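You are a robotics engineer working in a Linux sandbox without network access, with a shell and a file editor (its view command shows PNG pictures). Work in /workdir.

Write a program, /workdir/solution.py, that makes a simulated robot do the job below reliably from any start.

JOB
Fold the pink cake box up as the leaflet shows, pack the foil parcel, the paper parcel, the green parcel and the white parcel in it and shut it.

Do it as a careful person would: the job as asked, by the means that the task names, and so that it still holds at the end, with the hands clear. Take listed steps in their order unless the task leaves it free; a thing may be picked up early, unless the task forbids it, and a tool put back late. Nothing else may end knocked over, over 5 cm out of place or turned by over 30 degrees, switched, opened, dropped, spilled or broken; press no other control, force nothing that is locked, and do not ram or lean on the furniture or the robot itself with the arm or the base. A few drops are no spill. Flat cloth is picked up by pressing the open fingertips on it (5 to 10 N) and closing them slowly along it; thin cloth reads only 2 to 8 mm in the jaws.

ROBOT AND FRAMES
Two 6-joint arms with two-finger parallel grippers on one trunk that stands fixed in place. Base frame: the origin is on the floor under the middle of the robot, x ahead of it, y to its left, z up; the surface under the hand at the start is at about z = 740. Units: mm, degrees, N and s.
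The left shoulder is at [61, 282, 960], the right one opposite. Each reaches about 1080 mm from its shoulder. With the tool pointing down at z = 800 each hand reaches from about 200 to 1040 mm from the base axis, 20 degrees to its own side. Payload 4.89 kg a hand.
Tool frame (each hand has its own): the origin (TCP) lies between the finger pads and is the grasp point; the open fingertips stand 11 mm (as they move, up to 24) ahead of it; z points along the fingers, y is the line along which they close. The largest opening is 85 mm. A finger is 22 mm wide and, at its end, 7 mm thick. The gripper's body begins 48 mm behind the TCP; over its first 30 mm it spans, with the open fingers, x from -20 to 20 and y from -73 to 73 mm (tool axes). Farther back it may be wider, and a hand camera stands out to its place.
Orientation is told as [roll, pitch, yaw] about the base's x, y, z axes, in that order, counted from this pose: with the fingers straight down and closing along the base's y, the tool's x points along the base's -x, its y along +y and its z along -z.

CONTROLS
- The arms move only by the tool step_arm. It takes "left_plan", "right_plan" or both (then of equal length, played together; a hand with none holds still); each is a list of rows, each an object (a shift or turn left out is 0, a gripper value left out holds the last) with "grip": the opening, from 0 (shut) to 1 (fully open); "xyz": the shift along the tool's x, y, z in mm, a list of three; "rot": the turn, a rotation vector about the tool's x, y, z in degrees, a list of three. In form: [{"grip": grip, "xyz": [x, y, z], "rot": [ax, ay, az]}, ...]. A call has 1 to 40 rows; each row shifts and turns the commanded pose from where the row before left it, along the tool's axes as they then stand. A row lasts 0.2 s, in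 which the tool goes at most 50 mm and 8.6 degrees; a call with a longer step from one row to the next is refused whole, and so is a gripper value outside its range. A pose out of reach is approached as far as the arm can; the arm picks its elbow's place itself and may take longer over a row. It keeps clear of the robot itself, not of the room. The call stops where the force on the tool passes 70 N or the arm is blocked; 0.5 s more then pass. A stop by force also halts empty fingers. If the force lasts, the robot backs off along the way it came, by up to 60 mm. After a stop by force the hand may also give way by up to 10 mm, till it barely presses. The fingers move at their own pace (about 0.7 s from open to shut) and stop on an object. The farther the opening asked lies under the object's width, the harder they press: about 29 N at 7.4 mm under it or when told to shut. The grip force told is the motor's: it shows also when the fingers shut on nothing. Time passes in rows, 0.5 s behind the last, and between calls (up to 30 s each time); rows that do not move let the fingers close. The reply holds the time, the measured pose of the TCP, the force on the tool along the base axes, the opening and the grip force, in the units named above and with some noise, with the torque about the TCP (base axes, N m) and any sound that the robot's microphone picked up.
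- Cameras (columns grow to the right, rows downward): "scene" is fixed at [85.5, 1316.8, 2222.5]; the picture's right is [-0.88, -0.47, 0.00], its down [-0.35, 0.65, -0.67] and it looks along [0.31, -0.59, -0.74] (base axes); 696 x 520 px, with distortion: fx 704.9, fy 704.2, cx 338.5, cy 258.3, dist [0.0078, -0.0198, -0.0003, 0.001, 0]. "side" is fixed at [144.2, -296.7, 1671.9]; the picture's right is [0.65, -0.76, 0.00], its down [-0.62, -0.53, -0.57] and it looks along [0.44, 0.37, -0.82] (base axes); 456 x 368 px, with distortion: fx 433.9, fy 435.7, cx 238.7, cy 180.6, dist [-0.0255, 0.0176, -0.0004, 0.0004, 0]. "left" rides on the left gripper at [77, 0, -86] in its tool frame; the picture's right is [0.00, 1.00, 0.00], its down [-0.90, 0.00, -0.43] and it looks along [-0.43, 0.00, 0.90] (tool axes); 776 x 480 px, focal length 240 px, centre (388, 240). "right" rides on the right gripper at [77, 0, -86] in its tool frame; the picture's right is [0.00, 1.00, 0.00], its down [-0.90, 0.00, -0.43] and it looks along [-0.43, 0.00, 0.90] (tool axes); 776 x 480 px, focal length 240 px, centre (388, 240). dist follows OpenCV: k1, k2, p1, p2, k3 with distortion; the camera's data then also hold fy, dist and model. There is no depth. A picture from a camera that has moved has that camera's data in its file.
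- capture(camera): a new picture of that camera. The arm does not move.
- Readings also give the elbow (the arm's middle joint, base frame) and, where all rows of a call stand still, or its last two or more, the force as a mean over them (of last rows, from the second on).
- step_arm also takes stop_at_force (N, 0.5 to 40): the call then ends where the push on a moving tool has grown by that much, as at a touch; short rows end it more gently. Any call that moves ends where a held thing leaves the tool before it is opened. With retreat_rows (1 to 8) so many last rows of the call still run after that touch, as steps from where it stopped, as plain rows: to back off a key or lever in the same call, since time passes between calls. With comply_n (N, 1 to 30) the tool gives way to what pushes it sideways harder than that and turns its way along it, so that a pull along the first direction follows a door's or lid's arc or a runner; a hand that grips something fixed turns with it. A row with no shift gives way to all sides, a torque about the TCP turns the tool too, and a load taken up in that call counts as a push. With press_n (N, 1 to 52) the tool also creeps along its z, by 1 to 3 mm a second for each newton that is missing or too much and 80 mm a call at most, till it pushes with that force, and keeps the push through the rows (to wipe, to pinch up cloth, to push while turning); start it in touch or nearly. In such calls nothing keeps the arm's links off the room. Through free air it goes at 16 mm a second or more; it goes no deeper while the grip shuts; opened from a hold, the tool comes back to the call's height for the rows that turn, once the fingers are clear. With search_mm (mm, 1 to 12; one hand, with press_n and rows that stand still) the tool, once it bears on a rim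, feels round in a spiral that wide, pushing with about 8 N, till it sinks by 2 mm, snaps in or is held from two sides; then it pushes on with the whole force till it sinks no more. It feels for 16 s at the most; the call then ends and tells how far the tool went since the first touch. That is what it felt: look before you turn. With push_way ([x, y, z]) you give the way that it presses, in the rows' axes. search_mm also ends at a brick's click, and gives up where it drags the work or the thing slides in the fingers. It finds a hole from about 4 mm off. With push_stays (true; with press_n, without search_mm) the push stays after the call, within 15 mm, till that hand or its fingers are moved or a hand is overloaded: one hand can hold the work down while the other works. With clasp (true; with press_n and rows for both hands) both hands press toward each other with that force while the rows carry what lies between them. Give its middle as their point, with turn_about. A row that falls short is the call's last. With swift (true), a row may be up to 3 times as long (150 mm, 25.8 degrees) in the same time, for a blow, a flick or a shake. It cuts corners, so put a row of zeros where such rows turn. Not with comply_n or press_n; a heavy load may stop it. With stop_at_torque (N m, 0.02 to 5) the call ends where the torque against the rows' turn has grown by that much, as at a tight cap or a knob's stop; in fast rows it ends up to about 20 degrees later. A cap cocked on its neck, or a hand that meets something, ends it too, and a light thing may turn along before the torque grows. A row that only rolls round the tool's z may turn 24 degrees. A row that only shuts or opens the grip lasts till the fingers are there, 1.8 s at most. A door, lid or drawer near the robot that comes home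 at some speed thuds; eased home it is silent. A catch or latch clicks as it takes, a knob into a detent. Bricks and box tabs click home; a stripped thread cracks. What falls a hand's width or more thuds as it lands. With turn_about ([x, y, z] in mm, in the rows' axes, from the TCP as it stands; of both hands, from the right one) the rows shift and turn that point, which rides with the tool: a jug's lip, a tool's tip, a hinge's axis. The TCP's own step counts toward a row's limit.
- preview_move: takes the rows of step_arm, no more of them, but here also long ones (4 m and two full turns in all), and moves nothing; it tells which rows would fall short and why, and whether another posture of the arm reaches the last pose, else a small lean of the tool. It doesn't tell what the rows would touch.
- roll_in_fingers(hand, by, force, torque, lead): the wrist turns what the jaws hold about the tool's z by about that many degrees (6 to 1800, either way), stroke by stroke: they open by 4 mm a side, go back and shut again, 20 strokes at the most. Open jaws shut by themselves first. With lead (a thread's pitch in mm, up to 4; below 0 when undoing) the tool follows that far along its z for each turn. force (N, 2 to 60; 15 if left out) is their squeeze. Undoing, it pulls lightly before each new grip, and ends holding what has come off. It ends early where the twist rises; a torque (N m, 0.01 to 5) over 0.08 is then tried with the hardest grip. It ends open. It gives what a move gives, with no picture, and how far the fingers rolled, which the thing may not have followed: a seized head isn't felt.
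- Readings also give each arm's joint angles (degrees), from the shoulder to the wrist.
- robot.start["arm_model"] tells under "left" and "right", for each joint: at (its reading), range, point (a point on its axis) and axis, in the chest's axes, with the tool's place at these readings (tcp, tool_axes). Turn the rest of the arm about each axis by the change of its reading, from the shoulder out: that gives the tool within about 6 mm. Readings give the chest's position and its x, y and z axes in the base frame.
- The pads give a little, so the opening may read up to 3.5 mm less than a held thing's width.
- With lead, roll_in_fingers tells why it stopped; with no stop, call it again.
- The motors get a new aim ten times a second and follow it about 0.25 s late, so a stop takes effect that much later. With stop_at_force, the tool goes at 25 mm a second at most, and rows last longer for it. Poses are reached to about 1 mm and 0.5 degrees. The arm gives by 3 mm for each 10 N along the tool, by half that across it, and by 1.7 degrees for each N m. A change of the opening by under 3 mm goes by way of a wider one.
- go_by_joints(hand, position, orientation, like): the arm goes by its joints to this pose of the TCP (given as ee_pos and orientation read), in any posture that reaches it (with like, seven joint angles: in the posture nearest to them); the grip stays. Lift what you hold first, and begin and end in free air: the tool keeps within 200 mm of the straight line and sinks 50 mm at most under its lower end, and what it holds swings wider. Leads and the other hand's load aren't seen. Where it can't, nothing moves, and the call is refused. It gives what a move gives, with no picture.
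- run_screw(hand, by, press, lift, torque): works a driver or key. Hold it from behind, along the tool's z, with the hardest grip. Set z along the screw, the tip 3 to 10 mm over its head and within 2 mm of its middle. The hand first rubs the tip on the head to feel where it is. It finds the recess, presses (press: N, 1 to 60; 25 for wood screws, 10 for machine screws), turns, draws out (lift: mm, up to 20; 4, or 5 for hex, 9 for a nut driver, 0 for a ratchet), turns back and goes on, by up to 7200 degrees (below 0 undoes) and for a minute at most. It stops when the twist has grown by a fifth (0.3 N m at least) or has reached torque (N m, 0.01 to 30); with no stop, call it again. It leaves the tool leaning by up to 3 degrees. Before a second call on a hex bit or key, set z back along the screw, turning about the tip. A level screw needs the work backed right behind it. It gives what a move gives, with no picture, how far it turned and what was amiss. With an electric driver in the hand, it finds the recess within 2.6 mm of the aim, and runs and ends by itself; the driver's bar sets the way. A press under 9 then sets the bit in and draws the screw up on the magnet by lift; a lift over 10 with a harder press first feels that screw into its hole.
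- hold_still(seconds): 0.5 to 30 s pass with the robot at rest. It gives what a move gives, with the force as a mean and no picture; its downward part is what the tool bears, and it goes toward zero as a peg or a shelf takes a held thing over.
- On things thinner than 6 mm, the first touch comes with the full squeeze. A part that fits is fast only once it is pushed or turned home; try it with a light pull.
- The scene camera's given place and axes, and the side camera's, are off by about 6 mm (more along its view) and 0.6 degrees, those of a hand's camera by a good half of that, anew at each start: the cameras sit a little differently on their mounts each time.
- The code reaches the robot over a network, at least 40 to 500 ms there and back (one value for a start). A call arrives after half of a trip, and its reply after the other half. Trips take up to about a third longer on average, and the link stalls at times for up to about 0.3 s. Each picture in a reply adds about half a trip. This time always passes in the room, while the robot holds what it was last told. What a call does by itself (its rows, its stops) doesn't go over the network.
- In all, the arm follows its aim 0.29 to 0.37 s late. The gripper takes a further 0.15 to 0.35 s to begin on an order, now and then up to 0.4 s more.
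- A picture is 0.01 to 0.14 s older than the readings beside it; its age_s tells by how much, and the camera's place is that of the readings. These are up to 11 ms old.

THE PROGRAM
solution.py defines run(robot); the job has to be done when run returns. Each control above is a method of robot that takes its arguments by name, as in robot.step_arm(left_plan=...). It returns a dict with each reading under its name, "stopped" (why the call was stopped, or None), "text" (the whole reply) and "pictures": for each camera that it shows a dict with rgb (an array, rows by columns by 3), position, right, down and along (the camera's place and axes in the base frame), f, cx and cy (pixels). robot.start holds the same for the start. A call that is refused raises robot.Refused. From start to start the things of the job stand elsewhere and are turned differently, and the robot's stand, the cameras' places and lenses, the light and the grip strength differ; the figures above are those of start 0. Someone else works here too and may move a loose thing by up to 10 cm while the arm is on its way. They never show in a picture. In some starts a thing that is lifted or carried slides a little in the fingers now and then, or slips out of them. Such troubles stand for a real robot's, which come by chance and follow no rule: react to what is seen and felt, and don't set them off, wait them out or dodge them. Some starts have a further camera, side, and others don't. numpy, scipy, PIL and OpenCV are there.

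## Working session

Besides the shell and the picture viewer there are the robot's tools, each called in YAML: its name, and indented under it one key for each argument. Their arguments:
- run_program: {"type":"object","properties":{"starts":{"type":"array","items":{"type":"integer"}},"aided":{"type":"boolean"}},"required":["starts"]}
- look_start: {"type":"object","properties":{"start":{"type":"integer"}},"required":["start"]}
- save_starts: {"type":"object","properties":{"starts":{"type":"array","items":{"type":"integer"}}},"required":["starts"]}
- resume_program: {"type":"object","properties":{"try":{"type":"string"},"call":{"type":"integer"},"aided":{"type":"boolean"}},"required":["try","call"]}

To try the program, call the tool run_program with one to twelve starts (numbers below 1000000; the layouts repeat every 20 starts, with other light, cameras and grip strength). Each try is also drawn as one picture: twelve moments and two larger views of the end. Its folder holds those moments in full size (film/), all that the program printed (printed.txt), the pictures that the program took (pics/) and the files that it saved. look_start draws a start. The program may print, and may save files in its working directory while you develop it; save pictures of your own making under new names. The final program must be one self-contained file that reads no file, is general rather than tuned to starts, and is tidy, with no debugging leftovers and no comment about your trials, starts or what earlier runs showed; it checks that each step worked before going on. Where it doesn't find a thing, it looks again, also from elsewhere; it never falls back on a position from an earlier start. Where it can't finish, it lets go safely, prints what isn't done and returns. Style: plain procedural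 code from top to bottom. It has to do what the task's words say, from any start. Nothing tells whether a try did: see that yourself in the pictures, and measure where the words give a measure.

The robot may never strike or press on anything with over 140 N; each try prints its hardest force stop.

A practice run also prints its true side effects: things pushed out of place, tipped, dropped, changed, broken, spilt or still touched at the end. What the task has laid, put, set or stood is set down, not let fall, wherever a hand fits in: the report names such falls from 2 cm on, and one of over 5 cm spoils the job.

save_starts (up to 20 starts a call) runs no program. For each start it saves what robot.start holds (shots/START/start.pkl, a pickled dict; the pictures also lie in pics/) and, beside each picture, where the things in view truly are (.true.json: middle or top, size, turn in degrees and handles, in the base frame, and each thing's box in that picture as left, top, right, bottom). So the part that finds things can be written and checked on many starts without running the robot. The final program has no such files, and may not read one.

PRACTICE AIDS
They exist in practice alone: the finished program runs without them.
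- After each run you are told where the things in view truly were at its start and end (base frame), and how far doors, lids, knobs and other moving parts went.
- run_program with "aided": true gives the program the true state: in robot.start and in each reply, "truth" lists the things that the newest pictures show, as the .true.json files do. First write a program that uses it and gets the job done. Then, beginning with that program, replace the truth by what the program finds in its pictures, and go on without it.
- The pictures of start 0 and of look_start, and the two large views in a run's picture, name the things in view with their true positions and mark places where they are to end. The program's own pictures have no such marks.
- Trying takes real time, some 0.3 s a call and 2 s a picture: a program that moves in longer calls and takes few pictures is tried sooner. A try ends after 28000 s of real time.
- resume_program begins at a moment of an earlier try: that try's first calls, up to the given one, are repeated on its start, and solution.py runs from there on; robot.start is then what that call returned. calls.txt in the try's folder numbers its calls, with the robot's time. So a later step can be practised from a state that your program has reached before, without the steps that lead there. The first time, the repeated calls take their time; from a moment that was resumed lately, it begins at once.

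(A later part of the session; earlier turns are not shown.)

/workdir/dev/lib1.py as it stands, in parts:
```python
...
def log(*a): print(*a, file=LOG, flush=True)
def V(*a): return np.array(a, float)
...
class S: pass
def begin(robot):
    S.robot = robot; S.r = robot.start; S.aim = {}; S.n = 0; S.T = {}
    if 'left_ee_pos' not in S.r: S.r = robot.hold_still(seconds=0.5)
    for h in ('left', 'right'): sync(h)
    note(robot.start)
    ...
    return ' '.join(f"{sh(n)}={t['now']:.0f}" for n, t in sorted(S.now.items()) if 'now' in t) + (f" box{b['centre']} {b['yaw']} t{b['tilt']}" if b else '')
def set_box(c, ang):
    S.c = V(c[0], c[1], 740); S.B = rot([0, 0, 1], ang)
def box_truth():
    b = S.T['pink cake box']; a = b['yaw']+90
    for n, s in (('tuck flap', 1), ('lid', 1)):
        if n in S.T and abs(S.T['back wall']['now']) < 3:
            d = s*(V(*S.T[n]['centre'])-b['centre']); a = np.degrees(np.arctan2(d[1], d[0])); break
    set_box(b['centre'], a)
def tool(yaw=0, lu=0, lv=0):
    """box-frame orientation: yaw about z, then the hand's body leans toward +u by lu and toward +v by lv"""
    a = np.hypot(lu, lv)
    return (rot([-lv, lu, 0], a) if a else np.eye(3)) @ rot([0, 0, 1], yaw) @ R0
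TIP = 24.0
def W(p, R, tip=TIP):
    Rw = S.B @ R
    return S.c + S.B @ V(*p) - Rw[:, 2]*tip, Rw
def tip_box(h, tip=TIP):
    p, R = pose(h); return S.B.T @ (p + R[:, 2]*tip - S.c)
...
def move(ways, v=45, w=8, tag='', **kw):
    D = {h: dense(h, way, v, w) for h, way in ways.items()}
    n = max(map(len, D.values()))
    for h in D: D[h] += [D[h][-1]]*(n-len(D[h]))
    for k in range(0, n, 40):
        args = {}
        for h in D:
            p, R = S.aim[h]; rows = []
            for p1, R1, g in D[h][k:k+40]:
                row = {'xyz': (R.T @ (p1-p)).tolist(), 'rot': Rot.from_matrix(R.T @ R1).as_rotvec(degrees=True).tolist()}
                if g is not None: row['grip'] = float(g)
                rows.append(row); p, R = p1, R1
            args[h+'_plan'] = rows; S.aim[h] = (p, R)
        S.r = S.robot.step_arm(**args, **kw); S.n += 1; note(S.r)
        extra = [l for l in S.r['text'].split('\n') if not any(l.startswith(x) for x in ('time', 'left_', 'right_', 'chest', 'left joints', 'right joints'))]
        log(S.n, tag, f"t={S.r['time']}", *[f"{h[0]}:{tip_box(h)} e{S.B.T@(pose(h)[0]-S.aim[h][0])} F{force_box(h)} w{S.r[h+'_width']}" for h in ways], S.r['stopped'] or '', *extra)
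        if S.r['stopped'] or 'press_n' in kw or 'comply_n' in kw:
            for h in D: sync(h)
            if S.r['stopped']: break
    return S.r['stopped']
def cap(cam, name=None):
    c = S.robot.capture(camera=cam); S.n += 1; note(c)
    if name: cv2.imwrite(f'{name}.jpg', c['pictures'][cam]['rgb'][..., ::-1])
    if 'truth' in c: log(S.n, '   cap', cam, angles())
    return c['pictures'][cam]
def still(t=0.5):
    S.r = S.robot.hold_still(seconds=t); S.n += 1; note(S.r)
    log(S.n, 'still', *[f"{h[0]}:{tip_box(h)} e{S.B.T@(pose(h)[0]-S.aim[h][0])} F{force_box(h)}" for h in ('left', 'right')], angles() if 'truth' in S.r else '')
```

```bash
/workdir/L
```

```text
/workdir/runs/004_start3/
1 t=21.2 l:[-143.2 60.4 0.8] e[-0.1 0.4 1. ] F[0.6 0. 0.9] w0.0 
2 t=23.5 l:[-137.8 61.1 0.4] e[2.4 1.1 0.6] F[-5.9 1.9 0.3] w0.0 
3 t=25.1 l:[-131.8 59.8 21.9] e[ 1.5 -0.2 -0. ] F[0.4 0.2 0.2] w0.0 
4 cap left BW=0 FW=0 LFE=0 LOW=0 RBE=0 RFE=0 RIW=-0 RLW=0 ROW=0 RWT=-0 box[494.0, 274.0, 741.0] -85.0 t0
5 t=27.1 l:[-115.7 59.7 41. ] e[ 6.9 -0.2 0.1] F[ 0.6 0.4 -0.6] w0.0 
6 cap left BW=0 FW=0 LFE=0 LOW=0 LWT=-0 RBE=0 RFE=0 RIW=-0 ROW=0 RWT=-0 box[494.0, 274.0, 741.0] -85.0 t0
7 t=29.0 l:[-105. 60.3 54.5] e[ 0.9 0.2 -0.5] F[0. 0.2 0.1] w0.0 
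8 cap left BW=0 FW=0 LFE=0 LOW=0 LWT=-0 RBE=0 RFE=0 RIW=-0 ROW=0 RWT=-0 box[494.0, 274.0, 741.0] -85.0 t0
9 t=30.6 l:[-94.6 59.8 45.3] e[ 0.5 -0.3 0.3] F[ 0.6 -0.6 0.6] w0.0 
10 cap left BW=0 FW=0 LFE=0 LOW=0 LWT=-0 RBE=0 RFE=0 RIW=-0 ROW=0 RWT=-0 box[494.0, 274.0, 741.0] -85.0 t0
11 t=33.1 l:[-149.7 60.2 70.1] e[0.4 0.1 0.1] F[-0.5 0.1 0.2] w0.0 
12 cap left BW=0 FW=0 LFE=0 LID=-0 RBE=0 RFE=0 RIW=-0 RLW=0 ROW=0 RWT=-0 box[494.0, 274.0, 741.0] -85.0 t0
13 t=36.7 l:[-80.7 59.7 39.7] e[-1.6 -0.4 -0.3] F[-0. -0.2 -0.1] w0.0 
14 cap left BW=0 FW=0 LFE=0 LOW=0 LWT=-0 RBE=0 RFE=0 RIW=-0 ROW=0 RWT=-0 box[494.0, 274.0, 741.0] -85.0 t0
15 t=39.5 l:[-150.9 59.8 70.3] e[-0.9 -0.3 0.3] F[-0.3 -0.2 0.5] w0.0 
16 cap left BW=0 FW=0 LFE=0 LID=-0 RBE=0 RFE=0 RIW=-0 RLW=0 ROW=0 RWT=-0 box[494.0, 274.0, 741.0] -85.0 t0
17 still l:[-150.6 59.9 70.2] e[-0.5 -0.2 0.2] F[-0.1 0. 0.1] r:[ 21. -59.8 6.7] e[ 1.5 0.1 -0.1] F[ 1.8 -0.1 14.2] BW=0 FW=0 LFE=0 LID=-0 RBE=0 RFE=0 RIW=-0 RLW=0 ROW=0 RWT=-0 box[494.0, 274.0, 741.0] -85.0 t0
18 cap side BW=0 FW=0 LFE=0 LID=-0 RBE=0 RFE=0 RIW=-0 RLW=0 ROW=0 RWT=-0 box[494.0, 274.0, 741.0] -85.0 t0
```

```bash
cd /workdir/dev; python3 - <<'E'
s=open('lib1.py').read()
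s=s.replace("""S.r['stopped'] or '', *extra)""","""'STOP' if S.r['stopped'] else '', *[e[:150] for e in extra if 'changed by as much' not in e], watch())""")
s=s.replace("def set_box","""WATCH = []
def watch():
    return ' '.join(f"{''.join(w[0] for w in n.split()).upper()}={S.now[n]['now']:.1f}" for n in WATCH if n in getattr(S, 'now', {}))
def set_box""")
s=s.replace("""log(S.n, tag, f"t={S.r['time']}",""","""if tag != '-': log(S.n, tag,""")
s=s.replace("def cap(cam, name=None):","def cap(cam, name=None, quiet=False):").replace("if 'truth' in c:","if 'truth' in c and not quiet:")
open('lib1.py','w').write(s)
E
cat > e2.py <<'E'
def run(robot):
    begin(robot); box_truth()
    Rr = tool(0, 20, 0); Rl = tool(0)
    move({'right': [(*W([30, -30, 60], Rr, 11), 1)], 'left': [(*W([-190, 150, 120], Rl), 0)]}, tag='-')
    move({'right': [W([30, -30, 14], Rr, 11)]}, tag='-')
    move({'right': [W([30, -30, -6], Rr, 11)]}, v=1, stop_at_force=4, tag='-')
    move({'right': [S.aim['right']]*4}, press_n=25, push_stays=True, push_way=list(S.aim['right'][1].T @ V(0, 0, -1)))
    move({'left': [W([-146, 70, 6], Rl)]}, tag='-')
    cap('left', quiet=True); WATCH[:] = ['front wall']
    move({'left': [W([-146, 70, -0.8], Rl)]}, v=2)
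    move({'left': [W([-130, 70, -0.8], Rl)]}, v=0.5, stop_at_force=3)
    p0 = tip_box('left')
    for dz in (0.5, 1, 2, 3, 4, 6, 8, 12, 16, 20, 25, 30):
        move({'left': [W([p0[0]+1.2+63-np.sqrt(63**2-dz**2), 70, dz], Rl)]}, v=1)
    move({'left': [W([-160, 70, 30], Rl)]}, v=10)
E
cat lib1.py e2.py > ../solution.py
```

```text
(no output)
```

run_program:
  starts: [3]
  aided: true

```text
start 3: the program ran to its end; ended at 36 s after 21 calls; force stops 0; side effects: cake box is still touched; picture: runs/005_start3/film.png
truly, at the start (base frame, mm): pink cake box middle [491.0, 273.0, 741.0], turned -84.0 degrees; foil parcel middle [670.0, -20.0, 754.0], turned 171.0 degrees; pink cake box inside top [495.0, 274.0, 742.0], turned -84.0 degrees; paper parcel middle [662.0, -82.0, 754.0], turned 170.0 degrees; green parcel middle [655.0, -143.0, 754.0], turned 169.0 degrees; white parcel middle [648.0, -205.0, 754.0], turned 168.0 degrees; pink cake box left lid wing middle [673.0, 416.0, 741.0], turned to 0.0 degrees (shut 90.0, open 0.0); pink cake box lid middle [684.0, 295.0, 741.0], turned to 0.0 degrees (shut 90.0, open 0.0); pink cake box tuck flap middle [778.0, 305.0, 741.0], turned to -0.0 degrees (shut 90.0, open 0.0); pink cake box left back ear middle [572.0, 416.0, 741.0], turned to 0.0 degrees (shut 90.0, open 0.0); pink cake box back wall middle [588.0, 284.0, 741.0], turned to -0.0 degrees (shut 90.0, open 0.0); serving tray middle [658.0, -112.0, 745.0], turned 170.0 degrees; pink cake box right lid wing middle [700.0, 174.0, 741.0], turned to 0.0 degrees (shut 90.0, open 0.0); pink cake box left outer wall middle [475.0, 411.0, 741.0], turned to 0.0 degrees (shut 90.0, open 0.0); cake box leaflet middle [817.0,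 650.0, 873.0], turned -84.0 degrees; pink cake box left wall top middle [472.0, 445.0, 741.0], turned to 0.0 degrees (shut 90.0, open 0.0)
truly, at the end (base frame, mm): pink cake box middle [492.0, 274.0, 741.0], turned -84.0 degrees; foil parcel middle [670.0, -20.0, 754.0], turned 171.0 degrees; pink cake box inside top [495.0, 275.0, 742.0], turned -84.0 degrees; paper parcel middle [662.0, -82.0, 754.0], turned 170.0 degrees; green parcel middle [655.0, -143.0, 754.0], turned 169.0 degrees; white parcel middle [648.0, -205.0, 754.0], turned 168.0 degrees; pink cake box back wall middle [589.0, 285.0, 741.0], turned to 0.0 degrees (shut 90.0, open 0.0); pink cake box left front ear middle [381.0, 396.0, 741.0], turned to -0.0 degrees (shut 90.0, open 0.0); pink cake box front wall middle [394.0, 263.0, 741.0], turned to -0.0 degrees (shut 90.0, open 0.0); pink cake box right outer wall middle [507.0, 137.0, 741.0], turned to 0.0 degrees (shut 90.0, open 0.0); pink cake box right back ear middle [602.0, 152.0, 741.0], turned to 0.0 degrees (shut 90.0, open 0.0); pink cake box right wall top middle [510.0, 103.0, 741.0], turned to -0.0 degrees (shut 90.0, open 0.0); pink cake box lid middle [685.0, 295.0, 741.0], turned to -0.0 degrees (shut 90.0, open 0.0); pink cake box right front ear middle [410.0, 131.0, 741.0], turned to 0.0 degrees (shut 90.0, open 0.0); pink cake box left outer wall middle [476.0, 411.0, 741.0], turned to 0.0 degrees (shut 90.0, open 0.0); pink cake box left back ear middle [573.0, 417.0, 741.0], turned to 0.0 degrees (shut 90.0, open 0.0)
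truly, parts that move: pink cake box left lid wing turns from 90 (shut) to 0 (open) degrees: 0 at the start, 0 to 0 on the way, 0 at the end; pink cake box lid turns from 90 (shut) to 0 (open) degrees: 0 at the start, 0 to 0 on the way, -0 at the end; pink cake box tuck flap turns from 90 (shut) to 0 (open) degrees: -0 at the start, -0 to -0 on the way, -0 at the end; pink cake box left back ear turns from 90 (shut) to 0 (open) degrees: 0 at the start, 0 to 0 on the way, 0 at the end; pink cake box back wall turns from 90 (shut) to 0 (open) degrees: -0 at the start, -0 to -0 on the way, 0 at the end; pink cake box right lid wing turns from 90 (shut) to 0 (open) degrees: 0 at the start, 0 to 0 on the way, 0 at the end; pink cake box left outer wall turns from 90 (shut) to 0 (open) degrees: 0 at the start, 0 to 0 on the way, 0 at the end; pink cake box left wall top turns from 90 (shut) to 0 (open) degrees: 0 at the start, 0 to 0 on the way, 0 at the end
```

```bash
/workdir/L
```

```text
/workdir/runs/005_start3/
4 r:[ 26. -29.1 -7.7] e[ 0.3 0.6 -0.8] F[-7.5 -5.6 25.5] w85.7 
7 l:[-147.1 70.1 -0.1] e[-1. 0. 0.7] F[-0.2 -0.8 3.1] w0.0 FW=-0.0
8 l:[-146.5 70.5 -0.1] e[-16.5 0.5 0.7] F[-1.4 -0.2 2.6] w0.0 STOP FW=-0.0
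9 l:[-145.4 70. 0.1] e[-0. -0.1 -0.4] F[ 0.2 -0. -0.4] w0.0 FW=-0.0
10 l:[-145.7 70. 0.6] e[-0.3 -0.1 -0.4] F[ 0.6 -0.1 0.7] w0.0 FW=-0.0
11 l:[-146.7 69.6 2. ] e[-1.4 -0.5 0. ] F[-0.7 0.6 -0.6] w0.0 FW=-0.0
12 l:[-147.1 69.3 3.2] e[-1.8 -0.8 0.2] F[0.2 0.5 0.3] w0.0 FW=-0.0
13 l:[-145.5 69.6 3.8] e[-0.3 -0.4 -0.2] F[0.6 0. 0.1] w0.0 FW=-0.0
14 l:[-145.5 69.7 6.6] e[-0.4 -0.4 0.6] F[-0.3 0. 1.1] w0.0 FW=-0.0
15 l:[-145.4 70.3 7.7] e[-0.5 0.2 -0.3] F[0.2 0.3 0.7] w0.0 FW=-0.0
16 l:[-144.8 70. 10.9] e[-0.6 -0.1 -1.1] F[-0.6 -0.3 -0.3] w0.0 FW=-0.0
17 l:[-143.6 69.7 15.9] e[-0.3 -0.4 -0.1] F[-0.1 1.1 -0.2] w0.0 FW=-0.0
18 l:[-143.3 70.5 19.8] e[-1.2 0.4 -0.2] F[ 0.5 -0.5 0.8] w0.0 FW=-0.0
19 l:[-141.1 69.3 25.2] e[-0.9 -0.7 0.2] F[-0.2 0.3 0.5] w0.0 FW=-0.0
20 l:[-138.1 69.4 29.5] e[-0.3 -0.7 -0.5] F[-0.6 0.3 -0.4] w0.0 FW=-0.0
21 l:[-161.5 69.3 29.2] e[-1.5 -0.8 -0.8] F[-0.3 0.9 0.2] w0.0 FW=-0.0
```

```bash
cd /workdir/dev; cat > e2.py <<'E'
def run(robot):
    begin(robot); set_box([491.5,273.6], 6.3); WATCH[:] = ['front wall']
    Rl = tool(0)
    for d in (1.0, 2.0):
        move({'left': [W([-146, 70, 5], Rl), W([-146, 70, -0.6], Rl)]}, v=10, tag='-')
        move({'left': [W([-140+d, 70, -0.6], Rl)]}, v=1)
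        for dz in (0.5, 1.5, 3, 5, 8, 12, 20, 30):
            move({'left': [W([-140+d+63-np.sqrt(63**2-dz**2), 70, dz], Rl)]}, v=1)
        move({'left': [W([-160, 70, 30], Rl)]}, v=10)
E
cat lib1.py e2.py > ../solution.py
```

```text
(no output)
```

resume_program:
  try: "005_start3"
  call: 6
  aided: true

```text
start 3: the program ran to its end; ended at 53 s after 22 calls; force stops 3, the hardest at 70 N; side effects: cake box is still touched; picture: runs/006_start3/film.png
truly, at the start (base frame, mm): pink cake box middle [491.0, 273.0, 741.0], turned -84.0 degrees; foil parcel middle [670.0, -20.0, 754.0], turned 171.0 degrees; pink cake box inside top [495.0, 274.0, 742.0], turned -84.0 degrees; paper parcel middle [662.0, -82.0, 754.0], turned 170.0 degrees; green parcel middle [655.0, -143.0, 754.0], turned 169.0 degrees; white parcel middle [648.0, -205.0, 754.0], turned 168.0 degrees; pink cake box left lid wing middle [673.0, 416.0, 741.0], turned to 0.0 degrees (shut 90.0, open 0.0); pink cake box lid middle [684.0, 295.0, 741.0], turned to 0.0 degrees (shut 90.0, open 0.0); pink cake box tuck flap middle [778.0, 305.0, 741.0], turned to -0.0 degrees (shut 90.0, open 0.0); pink cake box left back ear middle [572.0, 416.0, 741.0], turned to 0.0 degrees (shut 90.0, open 0.0); pink cake box back wall middle [588.0, 284.0, 741.0], turned to -0.0 degrees (shut 90.0, open 0.0); serving tray middle [658.0, -112.0, 745.0], turned 170.0 degrees; pink cake box right lid wing middle [700.0, 174.0, 741.0], turned to 0.0 degrees (shut 90.0, open 0.0); pink cake box left outer wall middle [475.0, 411.0, 741.0], turned to 0.0 degrees (shut 90.0, open 0.0); cake box leaflet middle [817.0, 650.0, 873.0], turned -84.0 degrees; pink cake box left wall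 top middle [472.0, 445.0, 741.0], turned to 0.0 degrees (shut 90.0, open 0.0)
truly, at the end (base frame, mm): pink cake box middle [496.0, 276.0, 741.0], turned -84.0 degrees; foil parcel middle [670.0, -20.0, 754.0], turned 171.0 degrees; pink cake box inside top [500.0, 276.0, 742.0], turned -84.0 degrees; paper parcel middle [662.0, -82.0, 754.0], turned 170.0 degrees; green parcel middle [655.0, -143.0, 754.0], turned 169.0 degrees; white parcel middle [648.0, -205.0, 754.0], turned 168.0 degrees; pink cake box back wall middle [594.0, 286.0, 741.0], turned to 0.0 degrees (shut 90.0, open 0.0); pink cake box front wall middle [399.0, 266.0, 741.0], turned to 0.0 degrees (shut 90.0, open 0.0); pink cake box left front ear middle [387.0, 399.0, 741.0], turned to 0.0 degrees (shut 90.0, open 0.0); pink cake box right outer wall middle [509.0, 139.0, 741.0], turned to 0.0 degrees (shut 90.0, open 0.0); pink cake box right back ear middle [605.0, 153.0, 741.0], turned to 0.0 degrees (shut 90.0, open 0.0); pink cake box right wall top middle [513.0, 104.0, 741.0], turned to -0.0 degrees (shut 90.0, open 0.0); pink cake box right front ear middle [413.0, 134.0, 741.0], turned to 0.0 degrees (shut 90.0, open 0.0); pink cake box lid middle [690.0, 295.0, 741.0], turned to -0.0 degrees (shut 90.0, open 0.0); pink cake box left outer wall middle [482.0, 413.0, 741.0], turned to 0.0 degrees (shut 90.0, open 0.0); pink cake box left back ear middle [579.0, 418.0, 741.0], turned to 0.0 degrees (shut 90.0, open 0.0)
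truly, parts that move: pink cake box left lid wing turns from 90 (shut) to 0 (open) degrees: 0 at the start, 0 to 0 on the way, 0 at the end; pink cake box lid turns from 90 (shut) to 0 (open) degrees: 0 at the start, 0 to 0 on the way, -0 at the end; pink cake box tuck flap turns from 90 (shut) to 0 (open) degrees: -0 at the start, -0 to -0 on the way, -0 at the end; pink cake box left back ear turns from 90 (shut) to 0 (open) degrees: 0 at the start, 0 to 0 on the way, 0 at the end; pink cake box back wall turns from 90 (shut) to 0 (open) degrees: -0 at the start, -0 to -0 on the way, 0 at the end; pink cake box right lid wing turns from 90 (shut) to 0 (open) degrees: 0 at the start, 0 to 0 on the way, 0 at the end; pink cake box left outer wall turns from 90 (shut) to 0 (open) degrees: 0 at the start, 0 to 0 on the way, 0 at the end; pink cake box left wall top turns from 90 (shut) to 0 (open) degrees: 0 at the start, 0 to 0 on the way, 0 at the end
```

```bash
/workdir/L
```

```text
/workdir/runs/006_start3/
2 l:[-141.1 69.7 0.6] e[-2. -0.3 1.2] F[-1.7 0.2 0.4] w0.0 STOP stops so far: 1, the hardest at 70 N stopped in row 7 (left hand): the force on the tool passed its limit at 70 N (the readings are from after the stop); the commanded pose is now the mea FW=0.0
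3 l:[-138.4 70.4 0.1] e[ 0.7 0.4 -0.4] F[0.3 0.2 0.2] w0.0 stops so far: 1, the hardest at 70 N FW=0.0
4 l:[-138.5 70.3 0.9] e[ 0.6 0.2 -0.6] F[ 0.2 0.2 -0.2] w0.0 stops so far: 1, the hardest at 70 N FW=0.0
5 l:[-138.3 70.4 2.1] e[ 0.7 0.3 -0.9] F[-0.7 1.1 0.2] w0.0 stops so far: 1, the hardest at 70 N FW=0.0
6 l:[-138.4 70.3 3.9] e[ 0.5 0.2 -1.1] F[0. 0.2 0.1] w0.0 stops so far: 1, the hardest at 70 N FW=0.0
7 l:[-137.4 70.2 7.3] e[ 1.2 0.1 -0.7] F[0.5 0.5 0.2] w0.0 stops so far: 1, the hardest at 70 N FW=0.0
8 l:[-137.2 70.2 11.3] e[ 0.7 0.1 -0.7] F[-0.7 -0.1 0.5] w0.0 stops so far: 1, the hardest at 70 N FW=0.0
9 l:[-135.1 70.2 18.9] e[ 0.7 0.1 -1.1] F[ 0.7 -1.1 0.5] w0.0 stops so far: 1, the hardest at 70 N FW=-0.0
10 l:[-131.4 70.1 29. ] e[-0. 0. -1.] F[-0.4 0. -0.2] w0.0 stops so far: 1, the hardest at 70 N FW=-0.0
11 l:[-160.4 70.4 29.4] e[-0.4 0.3 -0.6] F[ 0.7 -0.3 -0.5] w0.0 stops so far: 1, the hardest at 70 N FW=-0.0
13 l:[-138.3 69.4 0. ] e[-0.2 -0.6 0.6] F[ 0. 0. -0.5] w0.0 STOP stops so far: 3, the hardest at 70 N stopped in row 8 (left hand): the force on the tool passed its limit at 70 N (the readings are from after the stop); the commanded pose is now the mea FW=0.0
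14 l:[-138.3 69.6 0. ] e[-0.2 -0.5 -0.5] F[0.1 0.3 0.3] w0.0 stops so far: 3, the hardest at 70 N FW=0.0
15 l:[-138.5 69.6 0.9] e[-0.4 -0.5 -0.6] F[ 0. 0. -0.6] w0.0 stops so far: 3, the hardest at 70 N FW=0.0
16 l:[-137.6 70. 3.1] e[ 0.4 -0.1 0.1] F[ 0.3 -0.1 0.8] w0.0 stops so far: 3, the hardest at 70 N FW=0.0
17 l:[-137.6 70.2 4. ] e[ 0.3 0.1 -1. ] F[0.3 0.2 1.1] w0.0 stops so far: 3, the hardest at 70 N FW=0.0
18 l:[-137.7 69.7 7.2] e[-0.2 -0.4 -0.8] F[-1.4 0.6 -0.5] w0.0 stops so far: 3, the hardest at 70 N FW=0.0
19 l:[-136.5 70.5 11.4] e[ 0.4 0.5 -0.6] F[0.9 0.5 0.4] w0.0 stops so far: 3, the hardest at 70 N FW=0.0
20 l:[-135. 70.9 20.3] e[-0.2 0.8 0.3] F[-0.1 0.1 0. ] w0.0 stops so far: 3, the hardest at 70 N FW=0.0
21 l:[-131. 70.2 29.3] e[-0.6 0.1 -0.7] F[-0.9 -0.5 -0.3] w0.0 stops so far: 3, the hardest at 70 N FW=0.0
22 l:[-160.4 70. 29.8] e[-0.4 -0.1 -0.2] F[ 0.7 -0.4 0.9] w0.0 stops so far: 3, the hardest at 70 N FW=0.0
```

```bash
cd /workdir/dev; cat >> lib1.py <<'E'
def press(h, n, stays=True, tag='-'):
    move({h: [S.aim[h]]*4}, press_n=n, push_stays=stays, push_way=list(S.aim[h][1].T @ V(0, 0, -1)), tag=tag)
def touch_down(h, p, R, tip=TIP, f=3):
    move({h: [W([p[0], p[1], p[2]+6], R, tip)]}, tag='-')
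    move({h: [W([p[0], p[1], p[2]-8], R, tip)]}, v=1, stop_at_force=f, tag='-')
E
cat > e3.py <<'E'
def run(robot):
    begin(robot); box_truth(); WATCH[:] = ['front wall']
    Rr = tool(0, 0, 0)
    move({'right': [(*W([30, 0, 60], Rr, 11), 1)], 'left': [(*W([-190, 200, 150], tool(0)), 0)]}, tag='-')
    touch_down('right', [30, 0, 2], Rr, 11)
    press('right', 8, False)
    move({'right': [W([-50, 0, tip_box('right', 11)[2]], Rr, 11)]}, v=8, press_n=8, push_way=[0, 0, 1])
    move({'right': [W([-50, 0, 40], Rr, 11)]}); cap('right'); box_truth()
    Rr = tool(90, 15, -20)
    move({'right': [(*W([40, -30, 40], Rr), 0)]}, tag='-')
    touch_down('right', [40, -30, 7], Rr); press('right', 15)
    Rl = tool(0, -45, 0)
    move({'left': [W([-170, 50, 40], Rl), W([-160, 50, -25], Rl), W([-115, 50, -25], Rl)]}, tag='-')
    def at(th, r=45, off=11, lean=None):
        a = np.radians(th)
        ln = np.interp(th, [0, 30, 90, 180], [-45, -45, -25, -10])
        return W([-66-r*np.cos(a)-off*np.sin(a), 50, 1+r*np.sin(a)-off*np.cos(a)], tool(0, ln, 0))
    cap('side', quiet=True)
    last = -10
    for th in (20, 45, 90, 120, 150, 175):
        move({'left': [at(t) for t in range(last, th+1, 5)]}, v=10, tag=f'to{th}')
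        still(1)
        back = {20: -10, 45: 0, 90: 20, 120: 40, 150: 60, 175: 70}[th]
        move({'left': [at(t) for t in range(th, back-1, -5)]}, v=10, tag='back'); last = back
    move({'left': [W([-170, 50, 60], Rl)]})
    still(5); still(20); cap('side'); cap('scene')
E
cat lib1.py e3.py > ../solution.py
```

```text
(no output)
```

run_program:
  starts: [3]
  aided: true

```text
start 3: the program ran to its end; ended at 112 s after 36 calls; force stops 0; side effects: cake box is still touched; picture: runs/007_start3/film.png
truly, at the start (base frame, mm): pink cake box middle [491.0, 273.0, 741.0], turned -84.0 degrees; foil parcel middle [670.0, -20.0, 754.0], turned 171.0 degrees; pink cake box inside top [495.0, 274.0, 742.0], turned -84.0 degrees; paper parcel middle [662.0, -82.0, 754.0], turned 170.0 degrees; green parcel middle [655.0, -143.0, 754.0], turned 169.0 degrees; white parcel middle [648.0, -205.0, 754.0], turned 168.0 degrees; pink cake box left lid wing middle [673.0, 416.0, 741.0], turned to 0.0 degrees (shut 90.0, open 0.0); pink cake box lid middle [684.0, 295.0, 741.0], turned to 0.0 degrees (shut 90.0, open 0.0); pink cake box tuck flap middle [778.0, 305.0, 741.0], turned to -0.0 degrees (shut 90.0, open 0.0); pink cake box left back ear middle [572.0, 416.0, 741.0], turned to 0.0 degrees (shut 90.0, open 0.0); pink cake box back wall middle [588.0, 284.0, 741.0], turned to -0.0 degrees (shut 90.0, open 0.0); serving tray middle [658.0, -112.0, 745.0], turned 170.0 degrees; pink cake box right lid wing middle [700.0, 174.0, 741.0], turned to 0.0 degrees (shut 90.0, open 0.0); pink cake box left outer wall middle [475.0, 411.0, 741.0], turned to 0.0 degrees (shut 90.0, open 0.0); cake box leaflet middle [817.0, 650.0, 873.0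], turned -84.0 degrees; pink cake box left wall top middle [472.0, 445.0, 741.0], turned to 0.0 degrees (shut 90.0, open 0.0)
truly, at the end (base frame, mm): pink cake box middle [427.0, 268.0, 741.0], turned -83.0 degrees; foil parcel middle [670.0, -20.0, 754.0], turned 171.0 degrees; pink cake box inside top [431.0, 268.0, 742.0], turned -83.0 degrees; paper parcel middle [662.0, -82.0, 754.0], turned 170.0 degrees; green parcel middle [655.0, -143.0, 754.0], turned 169.0 degrees; white parcel middle [648.0, -205.0, 754.0], turned 168.0 degrees; pink cake box back wall middle [524.0, 279.0, 741.0], turned to 0.0 degrees (shut 90.0, open 0.0); pink cake box right back ear middle [538.0, 147.0, 741.0], turned to 0.0 degrees (shut 90.0, open 0.0); pink cake box right outer wall middle [443.0, 131.0, 741.0], turned to 0.0 degrees (shut 90.0, open 0.0); pink cake box right wall top middle [447.0, 97.0, 741.0], turned to -0.0 degrees (shut 90.0, open 0.0); pink cake box front wall middle [330.0, 257.0, 741.0], turned to 0.1 degrees (shut 90.0, open 0.0); pink cake box lid middle [620.0, 291.0, 741.0], turned to -0.0 degrees (shut 90.0, open 0.0); pink cake box right front ear middle [346.0, 125.0, 741.0], turned to 0.0 degrees (shut 90.0, open 0.0); pink cake box right lid wing middle [637.0, 170.0, 741.0], turned to 0.2 degrees (shut 90.0, open 0.0); pink cake box right inner wall middle [450.0, 63.0, 741.0], turned to -0.0 degrees (shut 90.0, open 0.0); pink cake box left back ear middle [507.0, 411.0, 741.0], turned to 0.0 degrees (shut 90.0, open 0.0)
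truly, parts that move: pink cake box left lid wing turns from 90 (shut) to 0 (open) degrees: 0 at the start, 0 to 0 on the way, 0 at the end; pink cake box lid turns from 90 (shut) to 0 (open) degrees: 0 at the start, 0 to 0 on the way, -0 at the end; pink cake box tuck flap turns from 90 (shut) to 0 (open) degrees: -0 at the start, -0 to -0 on the way, -0 at the end; pink cake box left back ear turns from 90 (shut) to 0 (open) degrees: 0 at the start, 0 to 0 on the way, 0 at the end; pink cake box back wall turns from 90 (shut) to 0 (open) degrees: -0 at the start, -0 to -0 on the way, 0 at the end; pink cake box right lid wing turns from 90 (shut) to 0 (open) degrees: 0 at the start, 0 to 0.2 on the way, 0.2 at the end; pink cake box left outer wall turns from 90 (shut) to 0 (open) degrees: 0 at the start, 0 to 0 on the way, 0 at the end; pink cake box left wall top turns from 90 (shut) to 0 (open) degrees: 0 at the start, 0 to 0 on the way, -0 at the end
```

```bash
/workdir/L | sed 's/ r:.*F\[[^]]*\] \(BW\)/ \1/'
```

```text
/workdir/runs/007_start3/
5 r:[-47.9 -0.4 -11.7] e[ 2.1 -0.4 -0.1] F[ 2.2 -1.8 7.4] w85.9 FW=0.2
6 r:[-50.2 -1. 22.8] e[-0.1 -1. -4.2] F[-0.2 -0.1 0.4] w85.5 FW=0.2
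7 cap right BW=0 FW=0 LBE=0 LFE=0 LOW=0 LWT=-0 RBE=0 RFE=0 ROW=0 RWT=-0 box[426.0, 267.0, 741.0] -83.0 t0
14 to20 l:[-108.3 182.4 158.8] e[ 18.8 132.4 159.7] F[-0.1 0.5 0.4] w0.0 FW=0.2
15 still l:[-108.6 182.3 159. ] e[ 18.4 132.2 159.9] F[ 0.3 -0. 0.7] BW=0 FW=0 LBE=0 LID=-0 RBE=0 RFE=0 RIW=-0 RLW=0 ROW=0 RWT=-0 box[426.0, 268.0, 741.0] -83.0 t0
16 back l:[-120.1 182.3 139. ] e[ 3.3 132.3 163.6] F[ 0.6 -0.6 -0.5] w0.0 FW=0.2
17 to45 l:[-91.5 182.5 169.6] e[ 29.6 132.4 150.2] F[-0.7 0.9 -0.8] w0.0 FW=0.2
18 still l:[-91.6 182.5 169.6] e[ 29.5 132.4 150.2] F[ 0.2 -0.3 -0.1] BW=0 FW=0 LBE=0 LID=-0 RBE=0 RFE=0 RIW=-0 RLW=0 ROW=0 RWT=-0 box[426.0, 268.0, 741.0] -83.0 t0
19 back l:[-117.4 182.5 146.8] e[ 8.7 132.4 163.7] F[-0.7 -0. 0.3] w0.0 FW=0.2
20 to90 l:[-55. 182.2 167.2] e[ 38.4 132.2 122.6] F[0.4 0.3 0.9] w0.0 FW=0.2
21 still l:[-54.7 182.5 167.2] e[ 38.6 132.5 122.6] F[ 0.1 -0. 0.4] BW=0 FW=0 LBE=0 LID=-0 RBE=0 RFE=0 RIW=-0 RLW=0 ROW=0 RWT=-0 box[426.0, 268.0, 741.0] -83.0 t0
22 back l:[-108.6 181.9 160.1] e[ 18.5 131.9 161. ] F[-0.4 0.1 -0.9] w0.0 FW=0.2
23 to120 l:[-38.7 181.9 151.1] e[ 30.9 132. 105.6] F[-0.6 -0.2 0. ] w0.0 FW=0.2
24 still l:[-38.8 181.8 151.1] e[ 30.8 131.9 105.6] F[-0.2 -0.1 0.1] BW=0 FW=0 LWT=-0 LID=-0 RBE=0 RFE=0 RIW=-0 RLW=0 ROW=0 RWT=-0 box[426.0, 268.0, 741.0] -83.0 t0
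25 back l:[-94.5 183.4 168.9] e[ 28.5 133.4 153.5] F[-0.2 -0.6 -0.3] w0.0 FW=0.1
26 to150 l:[-30.3 182.5 129.9] e[ 18.6 132.6 95.4] F[-0.2 0.6 0.5] w0.0 FW=0.1
27 still l:[-30.8 182.5 129.2] e[ 18.1 132.6 94.7] F[ 0.1 -0.9 0.5] BW=0 FW=0 LIW=-0 LOW=0 LWT=-0 LID=-0 RBE=0 RFE=0 ROW=0 RWT=-0 box[427.0, 268.0, 741.0] -83.0 t0
28 back l:[-78.4 182.5 172.8] e[ 35.6 132.4 142.6] F[-0.4 -0.1 0.3] w0.0 FW=0.1
29 to175 l:[-33.6 182.4 109.4] e[ 4.9 132.5 90.8] F[ 0.1 0.4 -0.1] w0.0 FW=0.1
30 still l:[-33.5 182.3 109.6] e[ 4.9 132.4 91. ] F[-0.3 0.3 -0.2] BW=0 FW=0 LFE=-0 LIW=-0 LOW=0 LWT=-0 LID=-0 RBE=0 ROW=0 RWT=-0 box[427.0, 268.0, 741.0] -83.0 t0
31 back l:[-70.2 181.7 171.8] e[ 37.7 131.7 135.5] F[ 0.4 0.6 -0.3] w0.0 FW=0.1
32 l:[-117.7 182.2 238.4] e[ 67.3 132.3 185.3] F[-0.5 0.9 0.2] w0.0 FW=0.1
33 still l:[-117.1 182.7 238.5] e[ 67.9 132.7 185.4] F[ 0.8 -0.2 0.4] BW=0 FW=0 LBE=0 LID=-0 RBE=0 RFE=0 RIW=-0 RLW=0 ROW=0 RWT=-0 box[427.0, 268.0, 741.0] -83.0 t0
34 still l:[-117.1 182.7 238.5] e[ 67.9 132.7 185.4] F[0.3 0.6 0.1] BW=0 FW=0 LBE=0 LID=-0 RBE=0 RFE=0 RIW=-0 RLW=0 ROW=0 RWT=-0 box[427.0, 268.0, 741.0] -83.0 t0
35 cap side BW=0 FW=0 LBE=0 LID=-0 RBE=0 RFE=0 RIW=-0 RLW=0 ROW=0 RWT=-0 box[427.0, 268.0, 741.0] -83.0 t0
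36 cap scene BW=0 FW=0 LBE=0 LID=-0 RBE=0 RFE=0 RIW=-0 RLW=0 ROW=0 RWT=-0 box[427.0, 268.0, 741.0] -83.0 t0
```

```bash
cd /workdir; d=runs/007_start3; python3 - <<'E'
from PIL import Image
import glob
fs=sorted(glob.glob('/workdir/runs/007_start3/pics/*_scene.png'))[-1:]+sorted(glob.glob('/workdir/runs/007_start3/pics/*_side.png'))[-1:]
im=Image.new('RGB',(696+456,520))
im.paste(Image.open(fs[0]),(0,0)); im.paste(Image.open(fs[1]),(696,0)); im.save('/workdir/pics/t.png')
print(Image.open('/workdir/runs/007_start3/film.png').size, Image.open(glob.glob('/workdir/runs/007_start3/film/*')[0]).size)
E
python3 - <<'E'
import pickle,numpy as np,cv2
# table edge, from the hand/scene pictures: print cloth offsets as a proxy is not enough, so look at rectified scene pictures
out=[]
for s in (0,3,9,13,17,1,7,10):
    d=pickle.load(open(f'/workdir/shots/{s}/start.pkl','rb'))
    X,Y=np.meshgrid(np.arange(1100,0,-3.),np.arange(900,-500,-3.),indexing='ij')
    P=np.stack([X,Y,X*0+740],-1); p=d['pictures']['scene']
    q=P-p['position']; z=q@p['along']
    A=cv2.remap(p['rgb'],(p['cx']+p['f']*(q@p['right'])/z).astype('f4'),(p['cy']+p['f']*(q@p['down'])/z).astype('f4'),cv2.INTER_LINEAR)
    for x in range(100,1100,100): cv2.line(A,(0,int((1100-x)/3)),(8,int((1100-x)/3)),(255,255,0)); cv2.putText(A,str(x),(9,int((1100-x)/3)+4),0,.35,(255,255,0))
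    cv2.line(A,(300,0),(300,366),(0,255,255)); cv2.putText(A,str(s),(420,20),0,.7,(255,0,0),2)
    out.append(A)
cv2.imwrite('/workdir/pics/t2.png',np.vstack([np.hstack(out[:4]),np.hstack(out[4:])])[...,::-1])
E
```

```text
(1280, 1000) (640, 400)
```

View /workdir/pics/t.png

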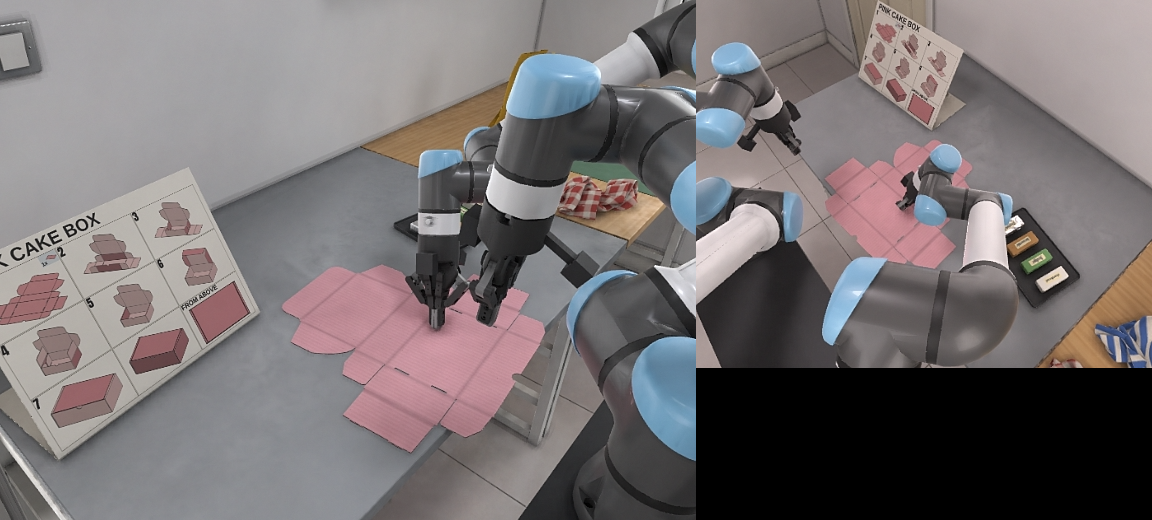

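View /workdir/pics/t2.png

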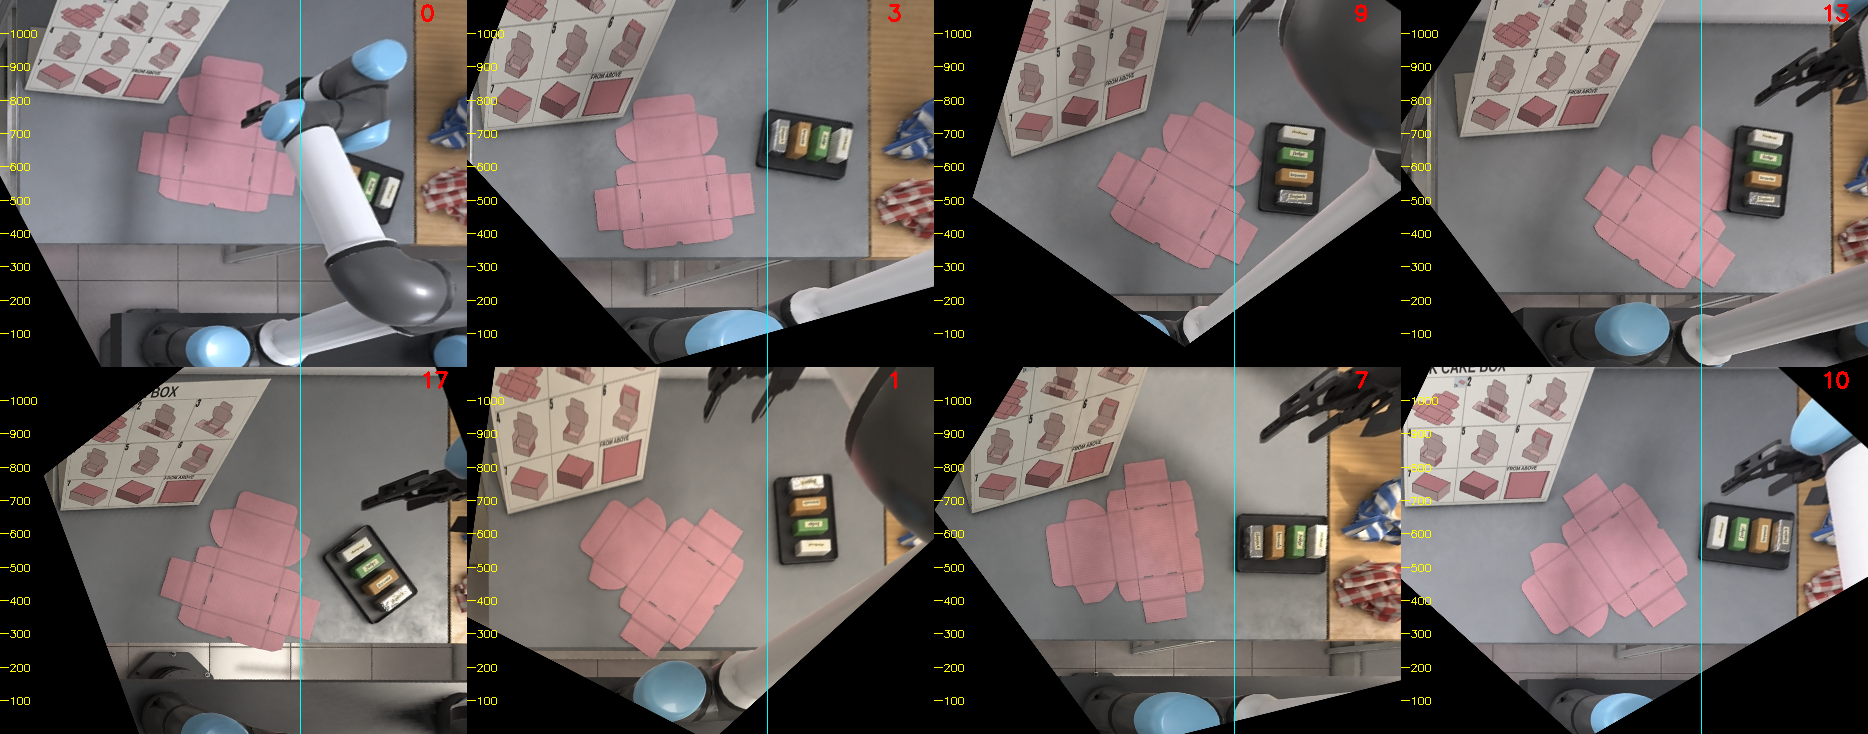

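```bash
cd /workdir
cd dev; python3 - <<'E'
s=open('lib1.py').read()
s=s.replace("if tag != '-': log(","extra = [e for e in extra if 'changed by as much' not in e and not e.startswith('stops so far')]\n        if tag != '-' or extra: log(")
s=s.replace("*[e[:150] for e in extra if 'changed by as much' not in e]","*[e[:220] for e in extra]")
s=s.replace("        if S.r['stopped'] or 'press_n' in kw or 'comply_n' in kw:","        if S.r['stopped'] or 'press_n' in kw or 'comply_n' in kw or extra:")
open('lib1.py','w').write(s)
E
cat > e4.py <<'E'
def edge_u():
    t = S.now['front wall']; return (S.B.T @ (V(*t['pivot'])-S.c))[0]-63
def run(robot):
    begin(robot); box_truth(); WATCH[:] = ['front wall']
    Rr = tool(90, 15, -20); Rl = tool(0); v = 0
    move({'right': [(*W([40, v, 60], Rr), 0)], 'left': [(*W([-150, v, 120], Rl), 0)]}, tag='-')
    touch_down('right', [40, v, 7], Rr); press('right', 6)
    cap('left', quiet=True)
    for k in range(4):
        e = edge_u()
        move({'left': [W([e-16, v, 8], Rl)]}, tag='-')
        move({'left': [W([e-14, v, 0.6], Rl)]}, v=1.5, tag='-')
        dz = 0.6-tip_box('left')[2]
        move({'left': [W([e-9, v, 0.6+dz], Rl)]}, v=1.5)
        p0 = tip_box('left')
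        way = [W([e-9+63-63*np.cos(np.radians(t))+0.2*t, v, 0.6+dz+63*np.sin(np.radians(t))], Rl) for t in (3, 8, 15, 25, 35)]
        move({'left': way}, v=20)
        if S.now['front wall']['now'] > 10: break
        move({'left': [W([e-30, v, 40], Rl)]})
    else: return
    cap('side', quiet=True)
    h = edge_u()+63
    def at(th, r=45, off=11):
        a = np.radians(th); off = np.interp(th, [90, 180], [11, 3])
        return W([h-r*np.cos(a)-off*np.sin(a), v, 1+r*np.sin(a)-(off*np.cos(a) if th > 90 else 0)], tool(0, -10, 0))
    move({'left': [W([h-90, v, 38], Rl)]}, v=10, tag='release')
    press('right', 20)
    move({'left': [W([h-90, v, 3], Rl), W([h-77, v, 3], Rl)]+[W([h-11-61*np.cos(np.radians(t)), v, max(3, 63*np.sin(np.radians(t))-S.now['front wall']['now']+3)], Rl) for t in range(15, 65, 5)]}, v=10, tag='again')
    last = 70
    for th in (90, 120, 150, 175):
        move({'left': [at(t) for t in range(last, th+1, 5)]}, v=10, tag=f'to{th}')
        still(1)
        move({'left': [at(t) for t in range(th, 69, -5)]+[W([h-90, v, 30], Rl)]}, v=10, tag='back')
    still(5); still(20); cap('side')
E
cat lib1.py e4.py > ../solution.py; sed -i 's#\$d/log.txt#-e "s/ r:.*F\\[[^]]*\\] \\(BW\\)/ \\1/" $d/log.txt#' /workdir/L
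```

```text
(no output)
```

run_program:
  starts: [0]
  aided: true

```text
start 0: the program ran to its end; ended at 37 s after 25 calls; force stops 0; side effects: cake box is still touched; picture: runs/008_start0/film.png
truly, at the start (base frame, mm): pink cake box middle [616.0, 230.0, 741.0], turned -99.0 degrees; foil parcel middle [575.0, -91.0, 754.0], turned 163.0 degrees; pink cake box inside top [620.0, 230.0, 742.0], turned -99.0 degrees; paper parcel middle [559.0, -150.0, 754.0], turned 162.0 degrees; green parcel middle [542.0, -210.0, 754.0], turned 161.0 degrees; white parcel middle [526.0, -270.0, 754.0], turned 160.0 degrees; pink cake box left outer wall middle [637.0, 367.0, 741.0], turned to 0.0 degrees (shut 90.0, open 0.0); pink cake box left wall top middle [642.0, 401.0, 741.0], turned to 0.0 degrees (shut 90.0, open 0.0); pink cake box back wall middle [713.0, 215.0, 741.0], turned to -0.0 degrees (shut 90.0, open 0.0); pink cake box left back ear middle [731.0, 347.0, 741.0], turned to 0.0 degrees (shut 90.0, open 0.0); pink cake box front wall middle [519.0, 245.0, 741.0], turned to 0.0 degrees (shut 90.0, open 0.0); pink cake box left front ear middle [541.0, 376.0, 741.0], turned to -0.0 degrees (shut 90.0, open 0.0); pink cake box left inner wall middle [647.0, 434.0, 741.0], turned to 0.0 degrees (shut 90.0, open 0.0); pink cake box lid middle [808.0, 201.0, 741.0], turned to 0.0 degrees (shut 90.0, open 0.0); pink cake box left lid wing middle [829.0, 321.0, 741.0], turned to 0.0 degrees (shut 90.0, open 0.0); pink cake box right outer wall middle [595.0, 94.0, 741.0], turned to 0.0 degrees (shut 90.0, open 0.0)
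truly, at the end (base frame, mm): pink cake box middle [616.0, 231.0, 741.0], turned -99.0 degrees; foil parcel middle [575.0, -91.0, 754.0], turned 163.0 degrees; pink cake box inside top [620.0, 230.0, 742.0], turned -99.0 degrees; paper parcel middle [559.0, -150.0, 754.0], turned 162.0 degrees; green parcel middle [542.0, -210.0, 754.0], turned 161.0 degrees; white parcel middle [526.0, -270.0, 754.0], turned 160.0 degrees; pink cake box back wall middle [713.0, 216.0, 741.0], turned to 0.0 degrees (shut 90.0, open 0.0); pink cake box front wall middle [520.0, 246.0, 741.0], turned to -0.0 degrees (shut 90.0, open 0.0); pink cake box right back ear middle [692.0, 85.0, 741.0], turned to 0.0 degrees (shut 90.0, open 0.0); pink cake box right outer wall middle [595.0, 94.0, 741.0], turned to 0.0 degrees (shut 90.0, open 0.0); pink cake box lid middle [809.0, 201.0, 741.0], turned to -0.0 degrees (shut 90.0, open 0.0); pink cake box left back ear middle [732.0, 348.0, 741.0], turned to 0.0 degrees (shut 90.0, open 0.0); pink cake box left outer wall middle [637.0, 367.0, 741.0], turned to 0.0 degrees (shut 90.0, open 0.0); pink cake box right front ear middle [501.0, 114.0, 741.0], turned to 0.0 degrees (shut 90.0, open 0.0); pink cake box left front ear middle [541.0, 377.0, 741.0], turned to -0.0 degrees (shut 90.0, open 0.0); pink cake box right wall top middle [590.0, 60.0, 741.0], turned to -0.0 degrees (shut 90.0, open 0.0)
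truly, parts that move: pink cake box left outer wall turns from 90 (shut) to 0 (open) degrees: 0 at the start, 0 to 0 on the way, 0 at the end; pink cake box left wall top turns from 90 (shut) to 0 (open) degrees: 0 at the start, 0 to 0 on the way, -0 at the end; pink cake box back wall turns from 90 (shut) to 0 (open) degrees: -0 at the start, -0 to -0 on the way, 0 at the end; pink cake box left back ear turns from 90 (shut) to 0 (open) degrees: 0 at the start, 0 to 0 on the way, 0 at the end; pink cake box front wall turns from 90 (shut) to 0 (open) degrees: 0 at the start, 0 to 0 on the way, -0 at the end; pink cake box left front ear turns from 90 (shut) to 0 (open) degrees: -0 at the start, -0 to -0 on the way, -0 at the end; pink cake box left inner wall turns from 90 (shut) to 0 (open) degrees: 0 at the start, 0 to 0 on the way, 0 at the end; pink cake box lid turns from 90 (shut) to 0 (open) degrees: 0 at the start, 0 to 0 on the way, -0 at the end
```

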